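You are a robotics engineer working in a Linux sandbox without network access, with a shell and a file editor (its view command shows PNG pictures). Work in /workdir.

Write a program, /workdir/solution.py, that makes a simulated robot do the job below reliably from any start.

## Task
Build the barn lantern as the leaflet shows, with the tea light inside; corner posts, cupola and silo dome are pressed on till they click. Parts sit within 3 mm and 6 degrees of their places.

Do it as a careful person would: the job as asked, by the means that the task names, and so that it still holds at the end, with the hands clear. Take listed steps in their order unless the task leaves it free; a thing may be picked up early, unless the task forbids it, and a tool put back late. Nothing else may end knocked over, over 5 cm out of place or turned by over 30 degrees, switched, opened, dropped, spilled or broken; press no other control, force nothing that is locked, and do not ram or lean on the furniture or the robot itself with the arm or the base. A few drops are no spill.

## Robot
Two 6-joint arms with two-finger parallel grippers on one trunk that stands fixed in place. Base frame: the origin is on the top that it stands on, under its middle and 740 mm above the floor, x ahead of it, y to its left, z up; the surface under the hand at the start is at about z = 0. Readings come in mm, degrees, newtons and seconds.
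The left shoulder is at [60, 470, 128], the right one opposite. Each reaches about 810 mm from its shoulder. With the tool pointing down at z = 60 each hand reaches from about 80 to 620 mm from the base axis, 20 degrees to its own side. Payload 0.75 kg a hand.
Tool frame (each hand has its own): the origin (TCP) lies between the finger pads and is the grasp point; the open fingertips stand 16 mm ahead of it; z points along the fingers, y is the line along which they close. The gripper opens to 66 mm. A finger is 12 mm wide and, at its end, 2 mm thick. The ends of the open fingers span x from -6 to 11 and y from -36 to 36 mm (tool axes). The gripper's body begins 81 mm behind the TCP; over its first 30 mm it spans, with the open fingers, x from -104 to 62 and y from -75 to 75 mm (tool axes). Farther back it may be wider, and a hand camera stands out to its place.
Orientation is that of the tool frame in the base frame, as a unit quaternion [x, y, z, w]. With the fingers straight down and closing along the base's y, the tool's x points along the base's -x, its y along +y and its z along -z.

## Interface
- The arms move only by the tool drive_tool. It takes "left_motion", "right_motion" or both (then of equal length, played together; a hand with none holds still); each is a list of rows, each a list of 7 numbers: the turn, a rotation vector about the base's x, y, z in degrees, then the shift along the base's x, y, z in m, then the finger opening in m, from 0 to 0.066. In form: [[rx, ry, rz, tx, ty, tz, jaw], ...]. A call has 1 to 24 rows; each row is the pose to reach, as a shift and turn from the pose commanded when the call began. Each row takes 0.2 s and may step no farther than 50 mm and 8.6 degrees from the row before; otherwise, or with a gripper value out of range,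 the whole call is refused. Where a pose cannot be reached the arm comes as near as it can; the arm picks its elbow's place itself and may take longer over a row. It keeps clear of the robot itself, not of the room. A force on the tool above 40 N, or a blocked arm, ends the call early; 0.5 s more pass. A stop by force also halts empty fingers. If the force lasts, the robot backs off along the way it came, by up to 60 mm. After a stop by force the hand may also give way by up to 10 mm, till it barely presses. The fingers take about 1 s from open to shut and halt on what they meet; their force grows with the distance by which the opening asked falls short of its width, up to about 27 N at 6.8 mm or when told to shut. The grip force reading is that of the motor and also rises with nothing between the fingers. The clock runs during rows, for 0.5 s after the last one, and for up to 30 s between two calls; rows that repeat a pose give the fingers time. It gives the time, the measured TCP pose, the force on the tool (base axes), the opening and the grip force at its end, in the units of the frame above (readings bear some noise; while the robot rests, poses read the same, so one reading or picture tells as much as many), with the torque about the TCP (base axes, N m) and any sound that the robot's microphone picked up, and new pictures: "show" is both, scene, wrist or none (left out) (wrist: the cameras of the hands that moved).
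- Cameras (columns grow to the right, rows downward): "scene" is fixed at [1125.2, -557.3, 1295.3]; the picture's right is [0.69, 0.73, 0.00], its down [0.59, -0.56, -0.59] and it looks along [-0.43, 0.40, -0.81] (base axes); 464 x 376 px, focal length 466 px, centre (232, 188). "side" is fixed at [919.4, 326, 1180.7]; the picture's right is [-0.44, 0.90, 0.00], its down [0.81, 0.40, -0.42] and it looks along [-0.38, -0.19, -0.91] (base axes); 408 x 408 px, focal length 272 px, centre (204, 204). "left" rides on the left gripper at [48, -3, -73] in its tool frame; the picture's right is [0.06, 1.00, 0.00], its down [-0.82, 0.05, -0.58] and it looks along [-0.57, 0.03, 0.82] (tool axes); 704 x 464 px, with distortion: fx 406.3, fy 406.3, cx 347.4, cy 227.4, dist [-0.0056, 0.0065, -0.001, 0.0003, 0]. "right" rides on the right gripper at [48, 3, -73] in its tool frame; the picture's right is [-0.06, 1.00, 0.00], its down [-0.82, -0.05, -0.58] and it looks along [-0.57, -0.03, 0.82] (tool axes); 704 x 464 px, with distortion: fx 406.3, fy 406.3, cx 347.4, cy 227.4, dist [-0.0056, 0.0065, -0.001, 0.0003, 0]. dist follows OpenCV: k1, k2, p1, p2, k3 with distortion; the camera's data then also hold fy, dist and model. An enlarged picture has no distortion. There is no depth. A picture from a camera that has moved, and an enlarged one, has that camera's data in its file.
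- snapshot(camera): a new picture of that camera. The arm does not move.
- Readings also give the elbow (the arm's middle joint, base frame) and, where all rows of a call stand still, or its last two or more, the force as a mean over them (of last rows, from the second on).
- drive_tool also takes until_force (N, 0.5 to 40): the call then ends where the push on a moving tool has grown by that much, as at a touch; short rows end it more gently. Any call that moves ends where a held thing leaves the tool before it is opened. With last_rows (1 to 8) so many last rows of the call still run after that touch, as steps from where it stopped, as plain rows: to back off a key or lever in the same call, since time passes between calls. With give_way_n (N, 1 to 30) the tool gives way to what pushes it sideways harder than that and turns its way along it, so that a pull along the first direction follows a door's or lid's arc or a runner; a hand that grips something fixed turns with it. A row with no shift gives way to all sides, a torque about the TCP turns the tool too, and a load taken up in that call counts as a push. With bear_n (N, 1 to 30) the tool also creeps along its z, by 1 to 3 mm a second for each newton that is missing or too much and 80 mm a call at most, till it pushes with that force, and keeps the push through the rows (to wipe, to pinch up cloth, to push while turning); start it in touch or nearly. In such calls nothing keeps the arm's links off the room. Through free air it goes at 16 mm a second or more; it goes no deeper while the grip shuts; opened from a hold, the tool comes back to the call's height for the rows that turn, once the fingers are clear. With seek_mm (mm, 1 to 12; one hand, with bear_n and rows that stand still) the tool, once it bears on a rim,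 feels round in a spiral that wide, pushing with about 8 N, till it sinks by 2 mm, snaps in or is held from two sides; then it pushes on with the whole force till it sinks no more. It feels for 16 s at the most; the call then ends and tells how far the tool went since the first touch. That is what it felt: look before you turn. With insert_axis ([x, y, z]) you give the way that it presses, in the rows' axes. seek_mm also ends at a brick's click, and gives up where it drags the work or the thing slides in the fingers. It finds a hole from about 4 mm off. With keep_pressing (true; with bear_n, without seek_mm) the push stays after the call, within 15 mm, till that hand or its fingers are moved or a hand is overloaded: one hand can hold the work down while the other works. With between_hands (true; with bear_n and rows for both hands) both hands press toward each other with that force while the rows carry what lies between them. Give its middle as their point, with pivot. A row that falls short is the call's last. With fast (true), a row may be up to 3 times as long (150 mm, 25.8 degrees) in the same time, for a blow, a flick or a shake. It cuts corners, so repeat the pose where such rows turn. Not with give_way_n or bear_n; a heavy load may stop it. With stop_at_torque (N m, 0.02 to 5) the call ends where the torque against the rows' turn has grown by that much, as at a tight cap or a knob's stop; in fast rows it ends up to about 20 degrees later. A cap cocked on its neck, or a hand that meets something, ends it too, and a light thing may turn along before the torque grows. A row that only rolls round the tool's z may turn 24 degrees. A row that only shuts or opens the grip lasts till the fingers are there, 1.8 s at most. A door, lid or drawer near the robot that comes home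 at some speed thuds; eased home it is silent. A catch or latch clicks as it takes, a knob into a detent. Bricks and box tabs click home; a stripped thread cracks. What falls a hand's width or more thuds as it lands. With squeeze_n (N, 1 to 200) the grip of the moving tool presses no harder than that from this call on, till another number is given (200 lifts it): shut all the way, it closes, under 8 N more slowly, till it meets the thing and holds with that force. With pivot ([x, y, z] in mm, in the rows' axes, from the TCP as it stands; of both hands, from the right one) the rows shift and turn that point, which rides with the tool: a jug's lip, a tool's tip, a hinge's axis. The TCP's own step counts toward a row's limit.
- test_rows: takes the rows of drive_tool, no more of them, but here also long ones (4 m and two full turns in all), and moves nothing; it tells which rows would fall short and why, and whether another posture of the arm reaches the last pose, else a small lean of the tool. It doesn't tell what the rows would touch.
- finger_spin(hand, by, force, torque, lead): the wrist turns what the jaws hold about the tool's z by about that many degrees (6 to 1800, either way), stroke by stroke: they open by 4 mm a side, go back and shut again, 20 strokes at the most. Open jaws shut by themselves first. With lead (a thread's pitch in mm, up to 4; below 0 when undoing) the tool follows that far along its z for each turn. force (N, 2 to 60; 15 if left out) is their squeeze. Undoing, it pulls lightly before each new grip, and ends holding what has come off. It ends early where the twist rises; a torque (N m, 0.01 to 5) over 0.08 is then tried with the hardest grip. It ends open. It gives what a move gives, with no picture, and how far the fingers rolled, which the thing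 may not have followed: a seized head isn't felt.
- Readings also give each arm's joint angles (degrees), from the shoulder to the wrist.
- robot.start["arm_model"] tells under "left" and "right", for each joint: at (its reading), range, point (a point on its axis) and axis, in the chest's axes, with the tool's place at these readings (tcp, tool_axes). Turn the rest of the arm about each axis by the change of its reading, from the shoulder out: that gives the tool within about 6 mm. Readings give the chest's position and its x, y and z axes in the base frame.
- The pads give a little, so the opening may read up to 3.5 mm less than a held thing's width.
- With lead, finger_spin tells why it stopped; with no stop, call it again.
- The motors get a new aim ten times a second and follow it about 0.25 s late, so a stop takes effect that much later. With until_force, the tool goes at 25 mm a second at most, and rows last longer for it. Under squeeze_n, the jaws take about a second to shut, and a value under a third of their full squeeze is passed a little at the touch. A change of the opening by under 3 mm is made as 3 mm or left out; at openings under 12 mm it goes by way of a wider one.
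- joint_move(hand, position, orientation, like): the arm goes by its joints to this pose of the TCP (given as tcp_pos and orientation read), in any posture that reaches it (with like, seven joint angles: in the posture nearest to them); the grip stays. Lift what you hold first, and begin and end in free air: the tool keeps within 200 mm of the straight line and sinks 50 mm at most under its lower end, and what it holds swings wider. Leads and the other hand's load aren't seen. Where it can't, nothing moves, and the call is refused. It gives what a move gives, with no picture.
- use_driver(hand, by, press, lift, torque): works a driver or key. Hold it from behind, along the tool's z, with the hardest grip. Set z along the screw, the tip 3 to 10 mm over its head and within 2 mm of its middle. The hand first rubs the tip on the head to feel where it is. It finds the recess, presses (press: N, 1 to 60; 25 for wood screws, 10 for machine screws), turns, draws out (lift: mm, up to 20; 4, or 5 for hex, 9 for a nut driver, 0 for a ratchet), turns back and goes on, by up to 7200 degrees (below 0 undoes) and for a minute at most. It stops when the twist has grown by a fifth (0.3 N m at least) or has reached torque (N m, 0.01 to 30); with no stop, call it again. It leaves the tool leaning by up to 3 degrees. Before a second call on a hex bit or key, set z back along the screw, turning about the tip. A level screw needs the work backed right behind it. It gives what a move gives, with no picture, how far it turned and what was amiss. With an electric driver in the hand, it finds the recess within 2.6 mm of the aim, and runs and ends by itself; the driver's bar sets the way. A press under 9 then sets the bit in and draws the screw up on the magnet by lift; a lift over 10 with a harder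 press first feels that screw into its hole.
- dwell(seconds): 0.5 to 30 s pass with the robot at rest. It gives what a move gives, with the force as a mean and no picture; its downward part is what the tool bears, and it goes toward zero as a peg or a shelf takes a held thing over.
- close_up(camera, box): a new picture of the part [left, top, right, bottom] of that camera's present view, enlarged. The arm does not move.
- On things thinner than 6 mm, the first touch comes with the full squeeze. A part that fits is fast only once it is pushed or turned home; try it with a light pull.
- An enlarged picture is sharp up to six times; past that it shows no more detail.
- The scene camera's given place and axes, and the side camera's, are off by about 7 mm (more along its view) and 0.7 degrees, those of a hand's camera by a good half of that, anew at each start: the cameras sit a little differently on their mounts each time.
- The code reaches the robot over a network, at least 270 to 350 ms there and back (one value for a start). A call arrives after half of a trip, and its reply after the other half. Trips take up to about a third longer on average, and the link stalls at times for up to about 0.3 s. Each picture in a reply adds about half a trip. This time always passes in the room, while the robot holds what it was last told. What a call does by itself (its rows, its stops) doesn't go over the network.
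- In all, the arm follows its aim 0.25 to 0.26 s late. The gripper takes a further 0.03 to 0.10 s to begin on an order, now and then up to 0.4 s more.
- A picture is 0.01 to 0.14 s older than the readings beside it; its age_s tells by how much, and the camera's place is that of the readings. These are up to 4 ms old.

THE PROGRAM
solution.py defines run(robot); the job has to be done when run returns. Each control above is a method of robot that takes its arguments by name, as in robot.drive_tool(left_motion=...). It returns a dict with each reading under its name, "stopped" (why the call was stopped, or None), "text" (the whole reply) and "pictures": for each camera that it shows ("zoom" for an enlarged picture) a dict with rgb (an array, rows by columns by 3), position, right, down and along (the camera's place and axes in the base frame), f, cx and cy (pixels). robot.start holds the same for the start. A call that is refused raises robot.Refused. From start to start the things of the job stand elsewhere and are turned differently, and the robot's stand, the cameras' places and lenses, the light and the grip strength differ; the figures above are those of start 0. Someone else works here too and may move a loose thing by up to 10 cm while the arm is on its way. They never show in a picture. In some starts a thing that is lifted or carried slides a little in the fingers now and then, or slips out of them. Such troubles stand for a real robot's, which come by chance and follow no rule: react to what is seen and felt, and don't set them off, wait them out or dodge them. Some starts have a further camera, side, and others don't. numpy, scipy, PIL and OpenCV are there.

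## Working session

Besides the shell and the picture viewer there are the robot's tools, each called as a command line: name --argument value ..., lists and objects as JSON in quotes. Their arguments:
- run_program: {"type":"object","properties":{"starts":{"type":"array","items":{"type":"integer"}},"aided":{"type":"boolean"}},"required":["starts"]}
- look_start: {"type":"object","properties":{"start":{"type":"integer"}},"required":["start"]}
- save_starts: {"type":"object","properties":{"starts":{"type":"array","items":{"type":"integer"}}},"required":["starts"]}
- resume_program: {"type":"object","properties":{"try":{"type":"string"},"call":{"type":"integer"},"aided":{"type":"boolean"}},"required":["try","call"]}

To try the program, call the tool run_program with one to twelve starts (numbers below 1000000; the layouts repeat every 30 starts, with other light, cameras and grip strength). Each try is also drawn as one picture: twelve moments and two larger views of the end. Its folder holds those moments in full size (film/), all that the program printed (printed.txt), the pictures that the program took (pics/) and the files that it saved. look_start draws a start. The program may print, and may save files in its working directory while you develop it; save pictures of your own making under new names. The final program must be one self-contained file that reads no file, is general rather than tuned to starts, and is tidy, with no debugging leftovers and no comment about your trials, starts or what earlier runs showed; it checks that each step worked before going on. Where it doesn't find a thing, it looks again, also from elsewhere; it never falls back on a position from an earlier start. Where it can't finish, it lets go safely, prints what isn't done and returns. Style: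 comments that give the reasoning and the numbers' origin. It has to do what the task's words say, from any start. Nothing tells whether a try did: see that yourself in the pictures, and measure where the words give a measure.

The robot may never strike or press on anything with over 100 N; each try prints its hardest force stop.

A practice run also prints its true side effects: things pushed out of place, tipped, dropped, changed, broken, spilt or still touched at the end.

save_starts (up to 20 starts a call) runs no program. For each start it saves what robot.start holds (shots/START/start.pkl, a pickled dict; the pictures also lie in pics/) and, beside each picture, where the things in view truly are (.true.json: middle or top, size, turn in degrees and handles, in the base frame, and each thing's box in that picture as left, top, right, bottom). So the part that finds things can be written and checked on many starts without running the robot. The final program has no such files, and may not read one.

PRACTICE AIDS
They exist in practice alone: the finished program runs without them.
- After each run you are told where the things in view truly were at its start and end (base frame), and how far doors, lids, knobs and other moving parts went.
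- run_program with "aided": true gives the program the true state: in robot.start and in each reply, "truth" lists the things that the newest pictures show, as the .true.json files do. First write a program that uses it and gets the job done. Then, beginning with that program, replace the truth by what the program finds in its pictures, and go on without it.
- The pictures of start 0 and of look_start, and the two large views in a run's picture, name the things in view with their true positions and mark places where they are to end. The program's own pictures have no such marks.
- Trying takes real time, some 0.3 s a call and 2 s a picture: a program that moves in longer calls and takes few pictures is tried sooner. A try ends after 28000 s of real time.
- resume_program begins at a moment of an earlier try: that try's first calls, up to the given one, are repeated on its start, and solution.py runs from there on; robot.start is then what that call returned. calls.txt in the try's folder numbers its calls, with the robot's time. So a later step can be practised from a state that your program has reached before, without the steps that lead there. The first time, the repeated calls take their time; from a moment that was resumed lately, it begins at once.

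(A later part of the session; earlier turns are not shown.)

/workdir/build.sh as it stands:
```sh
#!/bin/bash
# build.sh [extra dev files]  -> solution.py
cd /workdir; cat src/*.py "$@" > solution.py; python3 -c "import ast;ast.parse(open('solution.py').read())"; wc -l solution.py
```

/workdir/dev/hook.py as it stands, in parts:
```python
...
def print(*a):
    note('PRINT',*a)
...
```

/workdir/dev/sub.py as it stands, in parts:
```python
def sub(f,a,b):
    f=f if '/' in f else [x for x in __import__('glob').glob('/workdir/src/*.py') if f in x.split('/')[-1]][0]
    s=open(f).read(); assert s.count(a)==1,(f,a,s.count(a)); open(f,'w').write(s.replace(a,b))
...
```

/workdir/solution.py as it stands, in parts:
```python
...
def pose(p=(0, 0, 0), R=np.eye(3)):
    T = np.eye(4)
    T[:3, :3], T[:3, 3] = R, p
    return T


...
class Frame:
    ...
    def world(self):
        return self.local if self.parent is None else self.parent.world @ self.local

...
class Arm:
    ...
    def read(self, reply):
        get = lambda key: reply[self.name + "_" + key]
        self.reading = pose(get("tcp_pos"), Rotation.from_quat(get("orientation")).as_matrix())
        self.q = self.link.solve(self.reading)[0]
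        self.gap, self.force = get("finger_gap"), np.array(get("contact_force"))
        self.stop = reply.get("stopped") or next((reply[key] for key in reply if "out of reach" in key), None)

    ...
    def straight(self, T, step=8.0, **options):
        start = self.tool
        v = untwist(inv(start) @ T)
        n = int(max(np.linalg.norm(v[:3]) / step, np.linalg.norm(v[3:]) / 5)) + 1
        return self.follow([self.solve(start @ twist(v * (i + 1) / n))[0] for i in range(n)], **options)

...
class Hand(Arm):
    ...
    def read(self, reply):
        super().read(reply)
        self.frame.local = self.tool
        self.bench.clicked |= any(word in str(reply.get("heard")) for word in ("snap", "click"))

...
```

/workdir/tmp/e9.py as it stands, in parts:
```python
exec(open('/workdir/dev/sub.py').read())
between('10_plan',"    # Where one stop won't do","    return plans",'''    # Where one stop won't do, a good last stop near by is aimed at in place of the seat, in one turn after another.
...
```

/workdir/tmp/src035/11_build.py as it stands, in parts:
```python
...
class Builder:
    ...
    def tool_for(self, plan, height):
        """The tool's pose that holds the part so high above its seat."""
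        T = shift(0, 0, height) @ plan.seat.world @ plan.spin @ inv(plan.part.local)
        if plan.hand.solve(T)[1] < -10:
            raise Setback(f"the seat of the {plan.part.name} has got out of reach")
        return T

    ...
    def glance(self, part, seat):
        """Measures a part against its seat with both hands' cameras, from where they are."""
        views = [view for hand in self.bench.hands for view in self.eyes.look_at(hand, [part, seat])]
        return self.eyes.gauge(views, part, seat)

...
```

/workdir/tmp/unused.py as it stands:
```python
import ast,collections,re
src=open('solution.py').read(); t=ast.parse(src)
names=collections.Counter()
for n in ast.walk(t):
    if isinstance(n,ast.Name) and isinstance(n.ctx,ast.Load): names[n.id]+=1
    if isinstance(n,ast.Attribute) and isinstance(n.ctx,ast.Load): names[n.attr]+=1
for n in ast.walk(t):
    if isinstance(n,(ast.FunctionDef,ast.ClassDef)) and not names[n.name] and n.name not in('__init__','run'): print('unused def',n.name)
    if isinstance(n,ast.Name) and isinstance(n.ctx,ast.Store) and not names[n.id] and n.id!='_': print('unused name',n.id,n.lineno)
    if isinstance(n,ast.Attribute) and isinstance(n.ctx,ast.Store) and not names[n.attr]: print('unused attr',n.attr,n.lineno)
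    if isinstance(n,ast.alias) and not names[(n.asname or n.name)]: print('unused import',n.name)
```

```bash
cd /workdir && ./build.sh && cmp solution.py tmp/src035/solution.py && echo "solution.py = src035 again"; grep -n "def insert" -A22 src/11_build.py; ls runs | tail -4
```

```text
2321 solution.py
solution.py = src035 again
83:    def insert(self, plan):
84-        """Tries the mouth of the seat lightly until the part goes in, and leads it down. Tells whether it is in."""
85-        hand, part, seat = plan.hand, plan.part, plan.seat
86-        self.bench.clicked = False
87-        for _ in range(6):
88-            hand.straight(self.tool_for(plan, seat.entry + 4), 3)
89-            self.glance(part, seat)
90-            foot, home = part.local[:3, 3], self.tool_for(plan, 0)
91-            hand.settle(shift(0, 0, seat.entry + 3) @ home, foot, 0.7)
92-            height = hand.sink(home, foot, (0, 0, 1, 2), seat.entry - 4)
93-            # The fence's slot has 0.4 mm of play and no chamfer, so the fence is rubbed across it.
94-            for across in (1.2, 2.5, 0, -1.2, -2.5, 0) if part.name == "fence" else ():
95-                if seat.entry - 3.5 < height < seat.entry + 3:
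96-                    height = hand.sink(pose(across * seat.world[:3, 1]) @ home, foot, (2,), seat.entry - 4)
97-            if height < seat.entry - 3.5:
98-                pushes = (0, 1) if not seat.parent else (1, 3) if part.kind.clicks else (1, 3, 5, 7)
99-                height = hand.sink(home, foot, pushes)
100-                self.glance(part, seat)  # it may have slid in the fingers, and then sits deeper than it feels
101-                grounded = separation(hand.bodies()[:2], [self.bench.base]) < 1  # then it slips in when it is let go
102-                return self.bench.clicked or grounded or min(height, part.middle[2] - seat.middle[2]) < 3
103-        return False
104-
105-    def place(self, plan):
035_start146
035_start148
036_start127
037_start127
```

```bash
cd /workdir && grep -q "for aside in" src/11_build.py || python3 - <<'E'
exec(open('/workdir/dev/sub.py').read())
sub('11_build','''        for _ in range(6):
            hand.straight(self.tool_for(plan, seat.entry + 4), 3)
            self.glance(part, seat)
            foot, home = part.local[:3, 3], self.tool_for(plan, 0)
''','''        # An error may repeat itself, so later tries aim aside, by about as much as a seat's mouth forgives.
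        for aside in (0, 0), (0, 0), (1.5, 0), (-1.5, 0), (0, 1.5), (0, -1.5):
            hand.straight(self.tool_for(plan, seat.entry + 4), 3)
            self.glance(part, seat)
            foot, home = part.local[:3, 3], pose(seat.world[:3, :2] @ aside) @ self.tool_for(plan, 0)
''')
E
cd /workdir; sed -n 83,93p src/11_build.py; ./build.sh dev/hook.py; mkdir -p tmp/src038; cp src/*.py tmp/src038/
```

```text
    def insert(self, plan):
        """Tries the mouth of the seat lightly until the part goes in, and leads it down. Tells whether it is in."""
        hand, part, seat = plan.hand, plan.part, plan.seat
        self.bench.clicked = False
        # An error may repeat itself, so later tries aim aside, by about as much as a seat's mouth forgives.
        for aside in (0, 0), (0, 0), (1.5, 0), (-1.5, 0), (0, 1.5), (0, -1.5):
            hand.straight(self.tool_for(plan, seat.entry + 4), 3)
            self.glance(part, seat)
            foot, home = part.local[:3, 3], pose(seat.world[:3, :2] @ aside) @ self.tool_for(plan, 0)
            hand.settle(shift(0, 0, seat.entry + 3) @ home, foot, 0.7)
            height = hand.sink(home, foot, (0, 0, 1, 2), seat.entry - 4)
2450 solution.py
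```

run_program --starts '[127,157,128,129,130,131,132,133]' --aided true

```text
start 127: the program ran to its end; ended at 2286 s after 1263 calls; force stops 0; side effects: none; picture: runs/038_start127/film.png
truly, at the start (base frame, mm): barn yard base middle [500.0, 10.0, 7.0], turned -177.0 degrees; led tea light middle [612.0, -351.0, 27.0], turned 87.0 degrees; barn side wall middle [571.0, -207.0, 40.0], turned 105.0 degrees; barn side wall middle [516.0, 237.0, 40.0], turned 94.0 degrees; barn door wall middle [564.0, -340.0, 60.0], turned 105.0 degrees; barn rear wall middle [466.0, 360.0, 60.0], turned 94.0 degrees; barn roof middle [466.0, -255.0, 43.0], turned 105.0 degrees; fish weather vane middle [269.0, 316.0, 15.0], turned -12.0 degrees; barn silo middle [384.0, 320.0, 58.0], turned -5.0 degrees; picket fence middle [441.0, 226.0, 28.0], turned 94.0 degrees; barn corner post middle [679.0, -344.0, 45.0], turned 105.0 degrees; barn corner post middle [573.0, 402.0, 45.0], turned 94.0 degrees; barn corner post middle [665.0, -291.0, 45.0], turned 105.0 degrees; barn corner post middle [577.0, 347.0, 45.0], turned 94.0 degrees; barn cupola middle [345.0, 254.0, 22.0], turned -16.0 degrees; silo dome middle [628.0, 180.0, 18.0], turned 170.0 degrees
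truly, at the end (base frame, mm): barn yard base middle [420.0, -18.0, 7.0], turned 93.0 degrees; led tea light middle [422.0, -46.0, 24.0], turned -5.0 degrees; barn side wall middle [424.0, -87.0, 47.0], turned 3.0 degrees; barn side wall middle [419.0, -4.0, 47.0], turned 3.0 degrees; barn door wall middle [468.0, -44.0, 67.0], turned -87.0 degrees; barn rear wall middle [376.0, -49.0, 67.0], turned -87.0 degrees; barn roof middle [422.0, -46.0, 107.0], turned -87.0 degrees; fish weather vane middle [422.0, -46.0, 173.0], turned 93.0 degrees; barn silo middle [395.0, 42.0, 55.0], turned -147.0 degrees; picket fence middle [465.0, 46.0, 25.0], turned 93.0 degrees; barn corner post middle [470.0, -85.0, 42.0], turned 93.0 degrees; barn corner post middle [465.0, -2.0, 42.0], turned 93.0 degrees; barn corner post middle [378.0, -90.0, 42.0], turned -87.0 degrees; barn corner post middle [374.0, -6.0, 42.0], turned -177.0 degrees; barn cupola middle [422.0, -46.0, 152.0], turned 105.0 degrees; silo dome middle [395.0, 42.0, 109.0], turned 81.0 degrees
seats 15 setbacks 0
MB 360 cpu 317 wall 3077

start 157: the program ran to its end; ended at 2288 s after 1325 calls; force stops 0; side effects: none; picture: runs/038_start157/film.png
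truly, at the start (base frame, mm): barn yard base middle [500.0, 10.0, 7.0], turned -177.0 degrees; led tea light middle [612.0, -351.0, 27.0], turned 87.0 degrees; barn side wall middle [571.0, -207.0, 40.0], turned 105.0 degrees; barn side wall middle [516.0, 237.0, 40.0], turned 94.0 degrees; barn door wall middle [564.0, -340.0, 60.0], turned 105.0 degrees; barn rear wall middle [466.0, 360.0, 60.0], turned 94.0 degrees; barn roof middle [466.0, -255.0, 43.0], turned 105.0 degrees; fish weather vane middle [269.0, 316.0, 15.0], turned -12.0 degrees; barn silo middle [384.0, 320.0, 58.0], turned -5.0 degrees; picket fence middle [441.0, 226.0, 28.0], turned 94.0 degrees; barn corner post middle [679.0, -344.0, 45.0], turned 105.0 degrees; barn corner post middle [573.0, 401.0, 45.0], turned 94.0 degrees; barn corner post middle [665.0, -291.0, 45.0], turned 105.0 degrees; barn corner post middle [577.0, 347.0, 45.0], turned 94.0 degrees; barn cupola middle [345.0, 253.0, 22.0], turned -16.0 degrees; silo dome middle [628.0, 180.0, 18.0], turned 170.0 degrees
truly, at the end (base frame, mm): barn yard base middle [419.0, -17.0, 7.0], turned 94.0 degrees; led tea light middle [421.0, -44.0, 24.0], turned 10.0 degrees; barn side wall middle [423.0, -86.0, 47.0], turned 3.0 degrees; barn side wall middle [418.0, -3.0, 47.0], turned 4.0 degrees; barn door wall middle [467.0, -42.0, 67.0], turned -87.0 degrees; barn rear wall middle [375.0, -48.0, 67.0], turned 94.0 degrees; barn roof middle [421.0, -45.0, 107.0], turned -86.0 degrees; fish weather vane middle [422.0, -45.0, 173.0], turned 94.0 degrees; barn silo middle [394.0, 44.0, 55.0], turned 160.0 degrees; picket fence middle [464.0, 48.0, 25.0], turned -87.0 degrees; barn corner post middle [469.0, -84.0, 42.0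], turned 95.0 degrees; barn corner post middle [372.0, -5.0, 42.0], turned -86.0 degrees; barn corner post middle [378.0, -89.0, 42.0], turned -86.0 degrees; barn corner post middle [464.0, 0.0, 42.0], turned -87.0 degrees; barn cupola middle [421.0, -45.0, 152.0], turned 78.0 degrees; silo dome middle [394.0, 44.0, 109.0], turned -156.0 degrees
seats 15 setbacks 0
MB 364 cpu 413 wall 3294

start 128: the program ran to its end; ended at 2372 s after 1292 calls; force stops 0; side effects: none; picture: runs/038_start128/film.png
truly, at the start (base frame, mm): barn yard base middle [436.0, 150.0, 7.0], turned -2.0 degrees; led tea light middle [571.0, -38.0, 27.0], turned -28.0 degrees; barn side wall middle [533.0, -65.0, 40.0], turned 93.0 degrees; barn side wall middle [472.0, 358.0, 40.0], turned 100.0 degrees; barn door wall middle [499.0, -194.0, 60.0], turned 93.0 degrees; barn rear wall middle [411.0, 476.0, 60.0], turned 100.0 degrees; barn roof middle [421.0, -91.0, 43.0], turned 93.0 degrees; fish weather vane middle [282.0, 331.0, 15.0], turned -16.0 degrees; barn silo middle [352.0, 486.0, 58.0], turned 48.0 degrees; picket fence middle [399.0, 340.0, 28.0], turned 100.0 degrees; barn corner post middle [611.0, -221.0, 45.0], turned 93.0 degrees; barn corner post middle [513.0, 527.0, 45.0], turned 100.0 degrees; barn corner post middle [608.0, -167.0, 45.0], turned 93.0 degrees; barn corner post middle [523.0, 473.0, 45.0], turned 100.0 degrees; barn cupola middle [286.0, 286.0, 14.0], turned 152.0 degrees; silo dome middle [576.0, 299.0, 17.0], turned -25.0 degrees
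truly, at the end (base frame, mm): barn yard base middle [377.0, 101.0, 7.0], turned 87.0 degrees; led tea light middle [376.0, 73.0, 24.0], turned -104.0 degrees; barn side wall middle [374.0, 32.0, 47.0], turned -3.0 degrees; barn side wall middle [378.0, 115.0, 47.0], turned -3.0 degrees; barn door wall middle [422.0, 70.0, 67.0], turned 87.0 degrees; barn rear wall middle [330.0, 75.0, 67.0], turned 87.0 degrees; barn roof middle [377.0, 73.0, 107.0], turned 87.0 degrees; fish weather vane middle [377.0, 73.0, 173.0], turned 87.0 degrees; barn silo middle [359.0, 164.0, 55.0], turned 40.0 degrees; picket fence middle [429.0, 160.0, 25.0], turned -93.0 degrees; barn corner post middle [328.0, 33.0, 42.0], turned 177.0 degrees; barn corner post middle [424.0, 113.0, 42.0], turned -3.0 degrees; barn corner post middle [420.0, 29.0, 42.0], turned 178.0 degrees; barn corner post middle [332.0, 117.0, 42.0], turned 87.0 degrees; barn cupola middle [377.0, 73.0, 152.0], turned 40.0 degrees; silo dome middle [359.0, 164.0, 109.0], turned 108.0 degrees
seats 15 setbacks 0
MB 383 cpu 456 wall 3387

start 129: the program ran to its end; ended at 2392 s after 1288 calls; force stops 0; side effects: none; picture: runs/038_start129/film.png
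truly, at the start (base frame, mm): barn yard base middle [460.0, -55.0, 7.0], turned 172.0 degrees; led tea light middle [542.0, -240.0, 27.0], turned -147.0 degrees; barn side wall middle [468.0, -228.0, 40.0], turned 84.0 degrees; barn side wall middle [551.0, 177.0, 40.0], turned 80.0 degrees; barn door wall middle [414.0, -350.0, 60.0], turned 84.0 degrees; barn rear wall middle [533.0, 309.0, 60.0], turned 80.0 degrees; barn roof middle [321.0, -367.0, 38.0], turned 88.0 degrees; fish weather vane middle [353.0, 318.0, 15.0], turned 164.0 degrees; barn silo middle [417.0, 388.0, 58.0], turned 80.0 degrees; picket fence middle [476.0, 186.0, 28.0], turned 80.0 degrees; barn corner post middle [520.0, -394.0, 45.0], turned 84.0 degrees; barn corner post middle [648.0, 323.0, 45.0], turned 80.0 degrees; barn corner post middle [526.0, -339.0, 45.0], turned 84.0 degrees; barn corner post middle [638.0, 269.0, 45.0], turned 80.0 degrees; barn cupola middle [390.0, 173.0, 22.0], turned 35.0 degrees; silo dome middle [665.0, 135.0, 17.0], turned 150.0 degrees
truly, at the end (base frame, mm): barn yard base middle [357.0, 16.0, 7.0], turned 85.0 degrees; led tea light middle [355.0, -13.0, 24.0], turned -111.0 degrees; barn side wall middle [352.0, -54.0, 47.0], turned 175.0 degrees; barn side wall middle [359.0, 29.0, 47.0], turned 175.0 degrees; barn door wall middle [401.0, -16.0, 67.0], turned -95.0 degrees; barn rear wall middle [309.0, -9.0, 67.0], turned -95.0 degrees; barn roof middle [355.0, -12.0, 107.0], turned -95.0 degrees; fish weather vane middle [355.0, -12.0, 173.0], turned 86.0 degrees; barn silo middle [341.0, 79.0, 55.0], turned 110.0 degrees; picket fence middle [411.0, 73.0, 25.0], turned 85.0 degrees; barn corner post middle [306.0, -50.0, 42.0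], turned -5.0 degrees; barn corner post middle [404.0, 26.0, 42.0], turned -5.0 degrees; barn corner post middle [397.0, -58.0, 42.0], turned 175.0 degrees; barn cupola middle [355.0, -12.0, 152.0], turned 134.0 degrees; silo dome middle [341.0, 79.0, 109.0], turned -56.0 degrees; barn lantern parts board middle [425.0, -289.0, 10.0], turned 84.0 degrees
seats 15 setbacks 0
MB 365 cpu 316 wall 3278

start 130: the program ran to its end; ended at 2392 s after 1328 calls; force stops 0; side effects: none; picture: runs/038_start130/film.png
truly, at the start (base frame, mm): barn yard base middle [568.0, 6.0, 7.0], turned -25.0 degrees; led tea light middle [439.0, -318.0, 27.0], turned -41.0 degrees; barn side wall middle [543.0, -175.0, 40.0], turned 83.0 degrees; barn side wall middle [584.0, 213.0, 40.0], turned 81.0 degrees; barn door wall middle [488.0, -296.0, 60.0], turned 83.0 degrees; barn rear wall middle [565.0, 345.0, 60.0], turned 81.0 degrees; barn roof middle [428.0, -182.0, 43.0], turned 83.0 degrees; fish weather vane middle [310.0, 309.0, 15.0], turned -35.0 degrees; barn silo middle [510.0, 395.0, 58.0], turned 108.0 degrees; picket fence middle [509.0, 220.0, 28.0], turned 81.0 degrees; barn corner post middle [594.0, -342.0, 45.0], turned 83.0 degrees; barn corner post middle [679.0, 359.0, 45.0], turned 81.0 degrees; barn corner post middle [600.0, -287.0, 45.0], turned 83.0 degrees; barn corner post middle [670.0, 305.0, 45.0], turned 81.0 degrees; barn cupola middle [369.0, 333.0, 14.0], turned -56.0 degrees; silo dome middle [672.0, 171.0, 20.0], turned -40.0 degrees
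truly, at the end (base frame, mm): barn yard base middle [428.0, 46.0, 7.0], turned 66.0 degrees; led tea light middle [417.0, 20.0, 24.0], turned 10.0 degrees; barn side wall middle [399.0, -18.0, 47.0], turned -24.0 degrees; barn side wall middle [434.0, 58.0, 47.0], turned 156.0 degrees; barn door wall middle [458.0, 1.0, 67.0], turned -114.0 degrees; barn rear wall middle [374.0, 38.0, 67.0], turned 66.0 degrees; barn roof middle [417.0, 19.0, 107.0], turned 66.0 degrees; barn silo middle [433.0, 111.0, 55.0], turned 35.0 degrees; picket fence middle [497.0, 83.0, 25.0], turned 66.0 degrees; barn corner post middle [357.0, 0.0, 42.0], turned -114.0 degrees; barn corner post middle [476.0, 40.0, 42.0], turned -24.0 degrees; barn corner post middle [441.0, -37.0, 42.0], turned 155.0 degrees; barn corner post middle [392.0, 77.0, 42.0], turned 66.0 degrees; barn cupola middle [417.0, 19.0, 152.0], turned 128.0 degrees; silo dome middle [433.0, 111.0, 109.0], turned -27.0 degrees; hand towel middle [307.0, -649.0, -75.0], its own corners [[431.0, -662.0, -186.0], [190.0, -611.0, -179.0], [193.0, -636.0, -186.0], [427.0, -679.0, -179.0]], 8% lying open
seats 15 setbacks 0
MB 352 cpu 312 wall 3186

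start 131: the program ran to its end; ended at 2045 s after 1166 calls; force stops 0; side effects: none; picture: runs/038_start131/film.png
truly, at the start (base frame, mm): barn yard base middle [477.0, 26.0, 7.0], turned -22.0 degrees; led tea light middle [574.0, -134.0, 27.0], turned 23.0 degrees; barn side wall middle [516.0, -184.0, 40.0], turned 80.0 degrees; barn side wall middle [557.0, 207.0, 40.0], turned 84.0 degrees; barn door wall middle [455.0, -303.0, 60.0], turned 80.0 degrees; barn rear wall middle [532.0, 337.0, 60.0], turned 84.0 degrees; barn roof middle [401.0, -185.0, 43.0], turned 80.0 degrees; fish weather vane middle [415.0, 178.0, 23.0], turned 11.0 degrees; barn silo middle [433.0, 340.0, 58.0], turned -112.0 degrees; picket fence middle [482.0, 210.0, 28.0], turned 84.0 degrees; barn corner post middle [558.0, -354.0, 45.0], turned 80.0 degrees; barn corner post middle [645.0, 358.0, 45.0], turned 84.0 degrees; barn corner post middle [567.0, -299.0, 45.0], turned 80.0 degrees; barn corner post middle [639.0, 303.0, 45.0], turned 84.0 degrees; barn cupola middle [354.0, 265.0, 14.0], turned -162.0 degrees; silo dome middle [657.0, 193.0, 20.0], turned 14.0 degrees
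truly, at the end (base frame, mm): barn yard base middle [398.0, 24.0, 7.0], turned 83.0 degrees; led tea light middle [395.0, -3.0, 24.0], turned 44.0 degrees; barn side wall middle [390.0, -45.0, 47.0], turned 173.0 degrees; barn side wall middle [400.0, 39.0, 47.0], turned -7.0 degrees; barn door wall middle [441.0, -8.0, 67.0], turned -97.0 degrees; barn rear wall middle [349.0, 2.0, 67.0], turned 83.0 degrees; barn roof middle [395.0, -3.0, 107.0], turned -97.0 degrees; fish weather vane middle [395.0, -2.0, 173.0], turned 83.0 degrees; barn silo middle [383.0, 88.0, 55.0], turned -87.0 degrees; picket fence middle [453.0, 80.0, 25.0], turned 83.0 degrees; barn corner post middle [344.0, -40.0, 42.0], turned -97.0 degrees; barn corner post middle [354.0, 44.0, 42.0], turned 84.0 degrees; barn corner post middle [436.0, -50.0, 42.0], turned 83.0 degrees; barn corner post middle [445.0, 33.0, 42.0], turned 83.0 degrees; barn cupola middle [395.0, -3.0, 152.0], turned 175.0 degrees; silo dome middle [383.0, 88.0, 109.0], turned -105.0 degrees
seats 15 setbacks 0
MB 360 cpu 253 wall 2772

start 132: the program ran to its end; ended at 2136 s after 1219 calls; force stops 0; side effects: none; picture: runs/038_start132/film.png
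truly, at the start (base frame, mm): barn yard base middle [484.0, 27.0, 7.0], turned 97.0 degrees; led tea light middle [635.0, -207.0, 27.0], turned 67.0 degrees; barn side wall middle [535.0, -165.0, 40.0], turned 92.0 degrees; barn side wall middle [504.0, 224.0, 40.0], turned 92.0 degrees; barn door wall middle [500.0, -294.0, 60.0], turned 92.0 degrees; barn rear wall middle [459.0, 350.0, 60.0], turned 92.0 degrees; barn roof middle [423.0, -189.0, 43.0], turned 92.0 degrees; fish weather vane middle [247.0, 293.0, 15.0], turned -37.0 degrees; barn silo middle [527.0, 376.0, 58.0], turned 92.0 degrees; picket fence middle [429.0, 216.0, 28.0], turned 92.0 degrees; barn corner post middle [611.0, -323.0, 45.0], turned 92.0 degrees; barn corner post middle [568.0, 386.0, 45.0], turned 92.0 degrees; barn corner post middle [609.0, -268.0, 45.0], turned 92.0 degrees; barn corner post middle [570.0, 331.0, 45.0], turned 92.0 degrees; barn cupola middle [332.0, 248.0, 22.0], turned -7.0 degrees; silo dome middle [621.0, 204.0, 18.0], turned -53.0 degrees
truly, at the end (base frame, mm): barn yard base middle [363.0, 2.0, 7.0], turned 96.0 degrees; led tea light middle [365.0, -26.0, 24.0], turned 95.0 degrees; barn side wall middle [371.0, -68.0, 47.0], turned 6.0 degrees; barn side wall middle [362.0, 15.0, 47.0], turned 6.0 degrees; barn door wall middle [412.0, -22.0, 67.0], turned -84.0 degrees; barn rear wall middle [321.0, -32.0, 67.0], turned 96.0 degrees; barn roof middle [367.0, -27.0, 107.0], turned 96.0 degrees; fish weather vane middle [367.0, -26.0, 173.0], turned 96.0 degrees; barn silo middle [334.0, 60.0, 55.0], turned 111.0 degrees; picket fence middle [404.0, 68.0, 25.0], turned -84.0 degrees; barn corner post middle [325.0, -73.0, 42.0], turned 96.0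 degrees; barn corner post middle [407.0, 20.0, 42.0], turned -84.0 degrees; barn corner post middle [416.0, -63.0, 42.0], turned 97.0 degrees; barn corner post middle [316.0, 10.0, 42.0], turned 96.0 degrees; barn cupola middle [367.0, -27.0, 152.0], turned 110.0 degrees; silo dome middle [334.0, 60.0, 109.0], turned -117.0 degrees
seats 15 setbacks 0
MB 377 cpu 315 wall 2930

start 133: the program ran to its end; ended at 2219 s after 1206 calls; force stops 0; side effects: none; picture: runs/038_start133/film.png
truly, at the start (base frame, mm): barn yard base middle [569.0, 93.0, 7.0], turned 174.0 degrees; led tea light middle [475.0, -77.0, 23.0], turned 6.0 degrees; barn side wall middle [576.0, -137.0, 40.0], turned 100.0 degrees; barn side wall middle [535.0, 272.0, 40.0], turned 95.0 degrees; barn door wall middle [560.0, -269.0, 60.0], turned 100.0 degrees; barn rear wall middle [484.0, 396.0, 60.0], turned 95.0 degrees; barn roof middle [469.0, -177.0, 43.0], turned 100.0 degrees; fish weather vane middle [287.0, 348.0, 15.0], turned 70.0 degrees; barn silo middle [386.0, 363.0, 58.0], turned -96.0 degrees; picket fence middle [460.0, 261.0, 28.0], turned 95.0 degrees; barn corner post middle [674.0, -281.0, 45.0], turned 100.0 degrees; barn corner post middle [591.0, 438.0, 45.0], turned 95.0 degrees; barn corner post middle [664.0, -227.0, 45.0], turned 100.0 degrees; barn corner post middle [596.0, 383.0, 45.0], turned 95.0 degrees; barn cupola middle [351.0, 225.0, 14.0], turned 98.0 degrees; silo dome middle [651.0, 330.0, 17.0], turned 120.0 degrees
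truly, at the end (base frame, mm): barn yard base middle [394.0, 0.0, 7.0], turned 99.0 degrees; led tea light middle [397.0, -27.0, 24.0], turned 105.0 degrees; barn side wall middle [404.0, -68.0, 47.0], turned 9.0 degrees; barn side wall middle [392.0, 14.0, 47.0], turned -171.0 degrees; barn door wall middle [443.0, -21.0, 67.0], turned 99.0 degrees; barn rear wall middle [353.0, -35.0, 67.0], turned 99.0 degrees; barn roof middle [398.0, -28.0, 107.0], turned -81.0 degrees; fish weather vane middle [399.0, -27.0, 173.0], turned 98.0 degrees; barn silo middle [363.0, 58.0, 55.0], turned -136.0 degrees; picket fence middle [432.0, 69.0, 25.0], turned -81.0 degrees; barn corner post middle [359.0, -76.0, 42.0], turned -171.0 degrees; barn corner post middle [437.0, 21.0, 42.0], turned 97.0 degrees; barn corner post middle [450.0, -62.0, 42.0], turned -170.0 degrees; barn corner post middle [346.0, 7.0, 42.0], turned 9.0 degrees; barn cupola middle [398.0, -28.0, 152.0], turned 82.0 degrees; silo dome middle [363.0, 58.0, 109.0], turned -17.0 degrees
seats 15 setbacks 0
MB 361 cpu 326 wall 3069
```

```bash
cd /workdir && ./build.sh && wc -l solution.py && awk 'length>120' solution.py | head; python3 tmp/unused.py; grep -c truth solution.py; diff <(cat tmp/src035/solution.py) solution.py
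```

```text
2322 solution.py
2322 solution.py
0
2109c2109,2110
<         for _ in range(6):
---
>         # An error may repeat itself, so later tries aim aside, by about as much as a seat's mouth forgives.
>         for aside in (0, 0), (0, 0), (1.5, 0), (-1.5, 0), (0, 1.5), (0, -1.5):
2112c2113
<             foot, home = part.local[:3, 3], self.tool_for(plan, 0)
---
>             foot, home = part.local[:3, 3], pose(seat.world[:3, :2] @ aside) @ self.tool_for(plan, 0)
```

```bash
cd /workdir && ls runs | tail -5 && grep -c truth solution.py; python3 -c "import ast;ast.parse(open('solution.py').read());print('ok')"; mkdir -p tmp/src039 && cp solution.py tmp/src039/ && cp -r src tmp/src039/ && md5sum solution.py
```

```text
038_start130
038_start131
038_start132
038_start133
038_start157
0
ok
6229c3994f30b4384fcc423ce39c0d6e  solution.py
```

run_program --starts '[134,135,136,137,138,139,141,142,143,144,147,149]' --aided false

```text
start 134: the simulator could not run this start; take another

start 135: the simulator could not run this start; take another

start 136: the simulator could not run this start; take another

start 137: the simulator could not run this start; take another

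start 138: the simulator could not run this start; take another

start 139: the simulator could not run this start; take another

start 141: the simulator could not run this start; take another

start 142: the simulator could not run this start; take another

start 143: the simulator could not run this start; take another

start 144: the simulator could not run this start; take another

start 147: the simulator could not run this start; take another

start 149: the simulator could not run this start; take another
```

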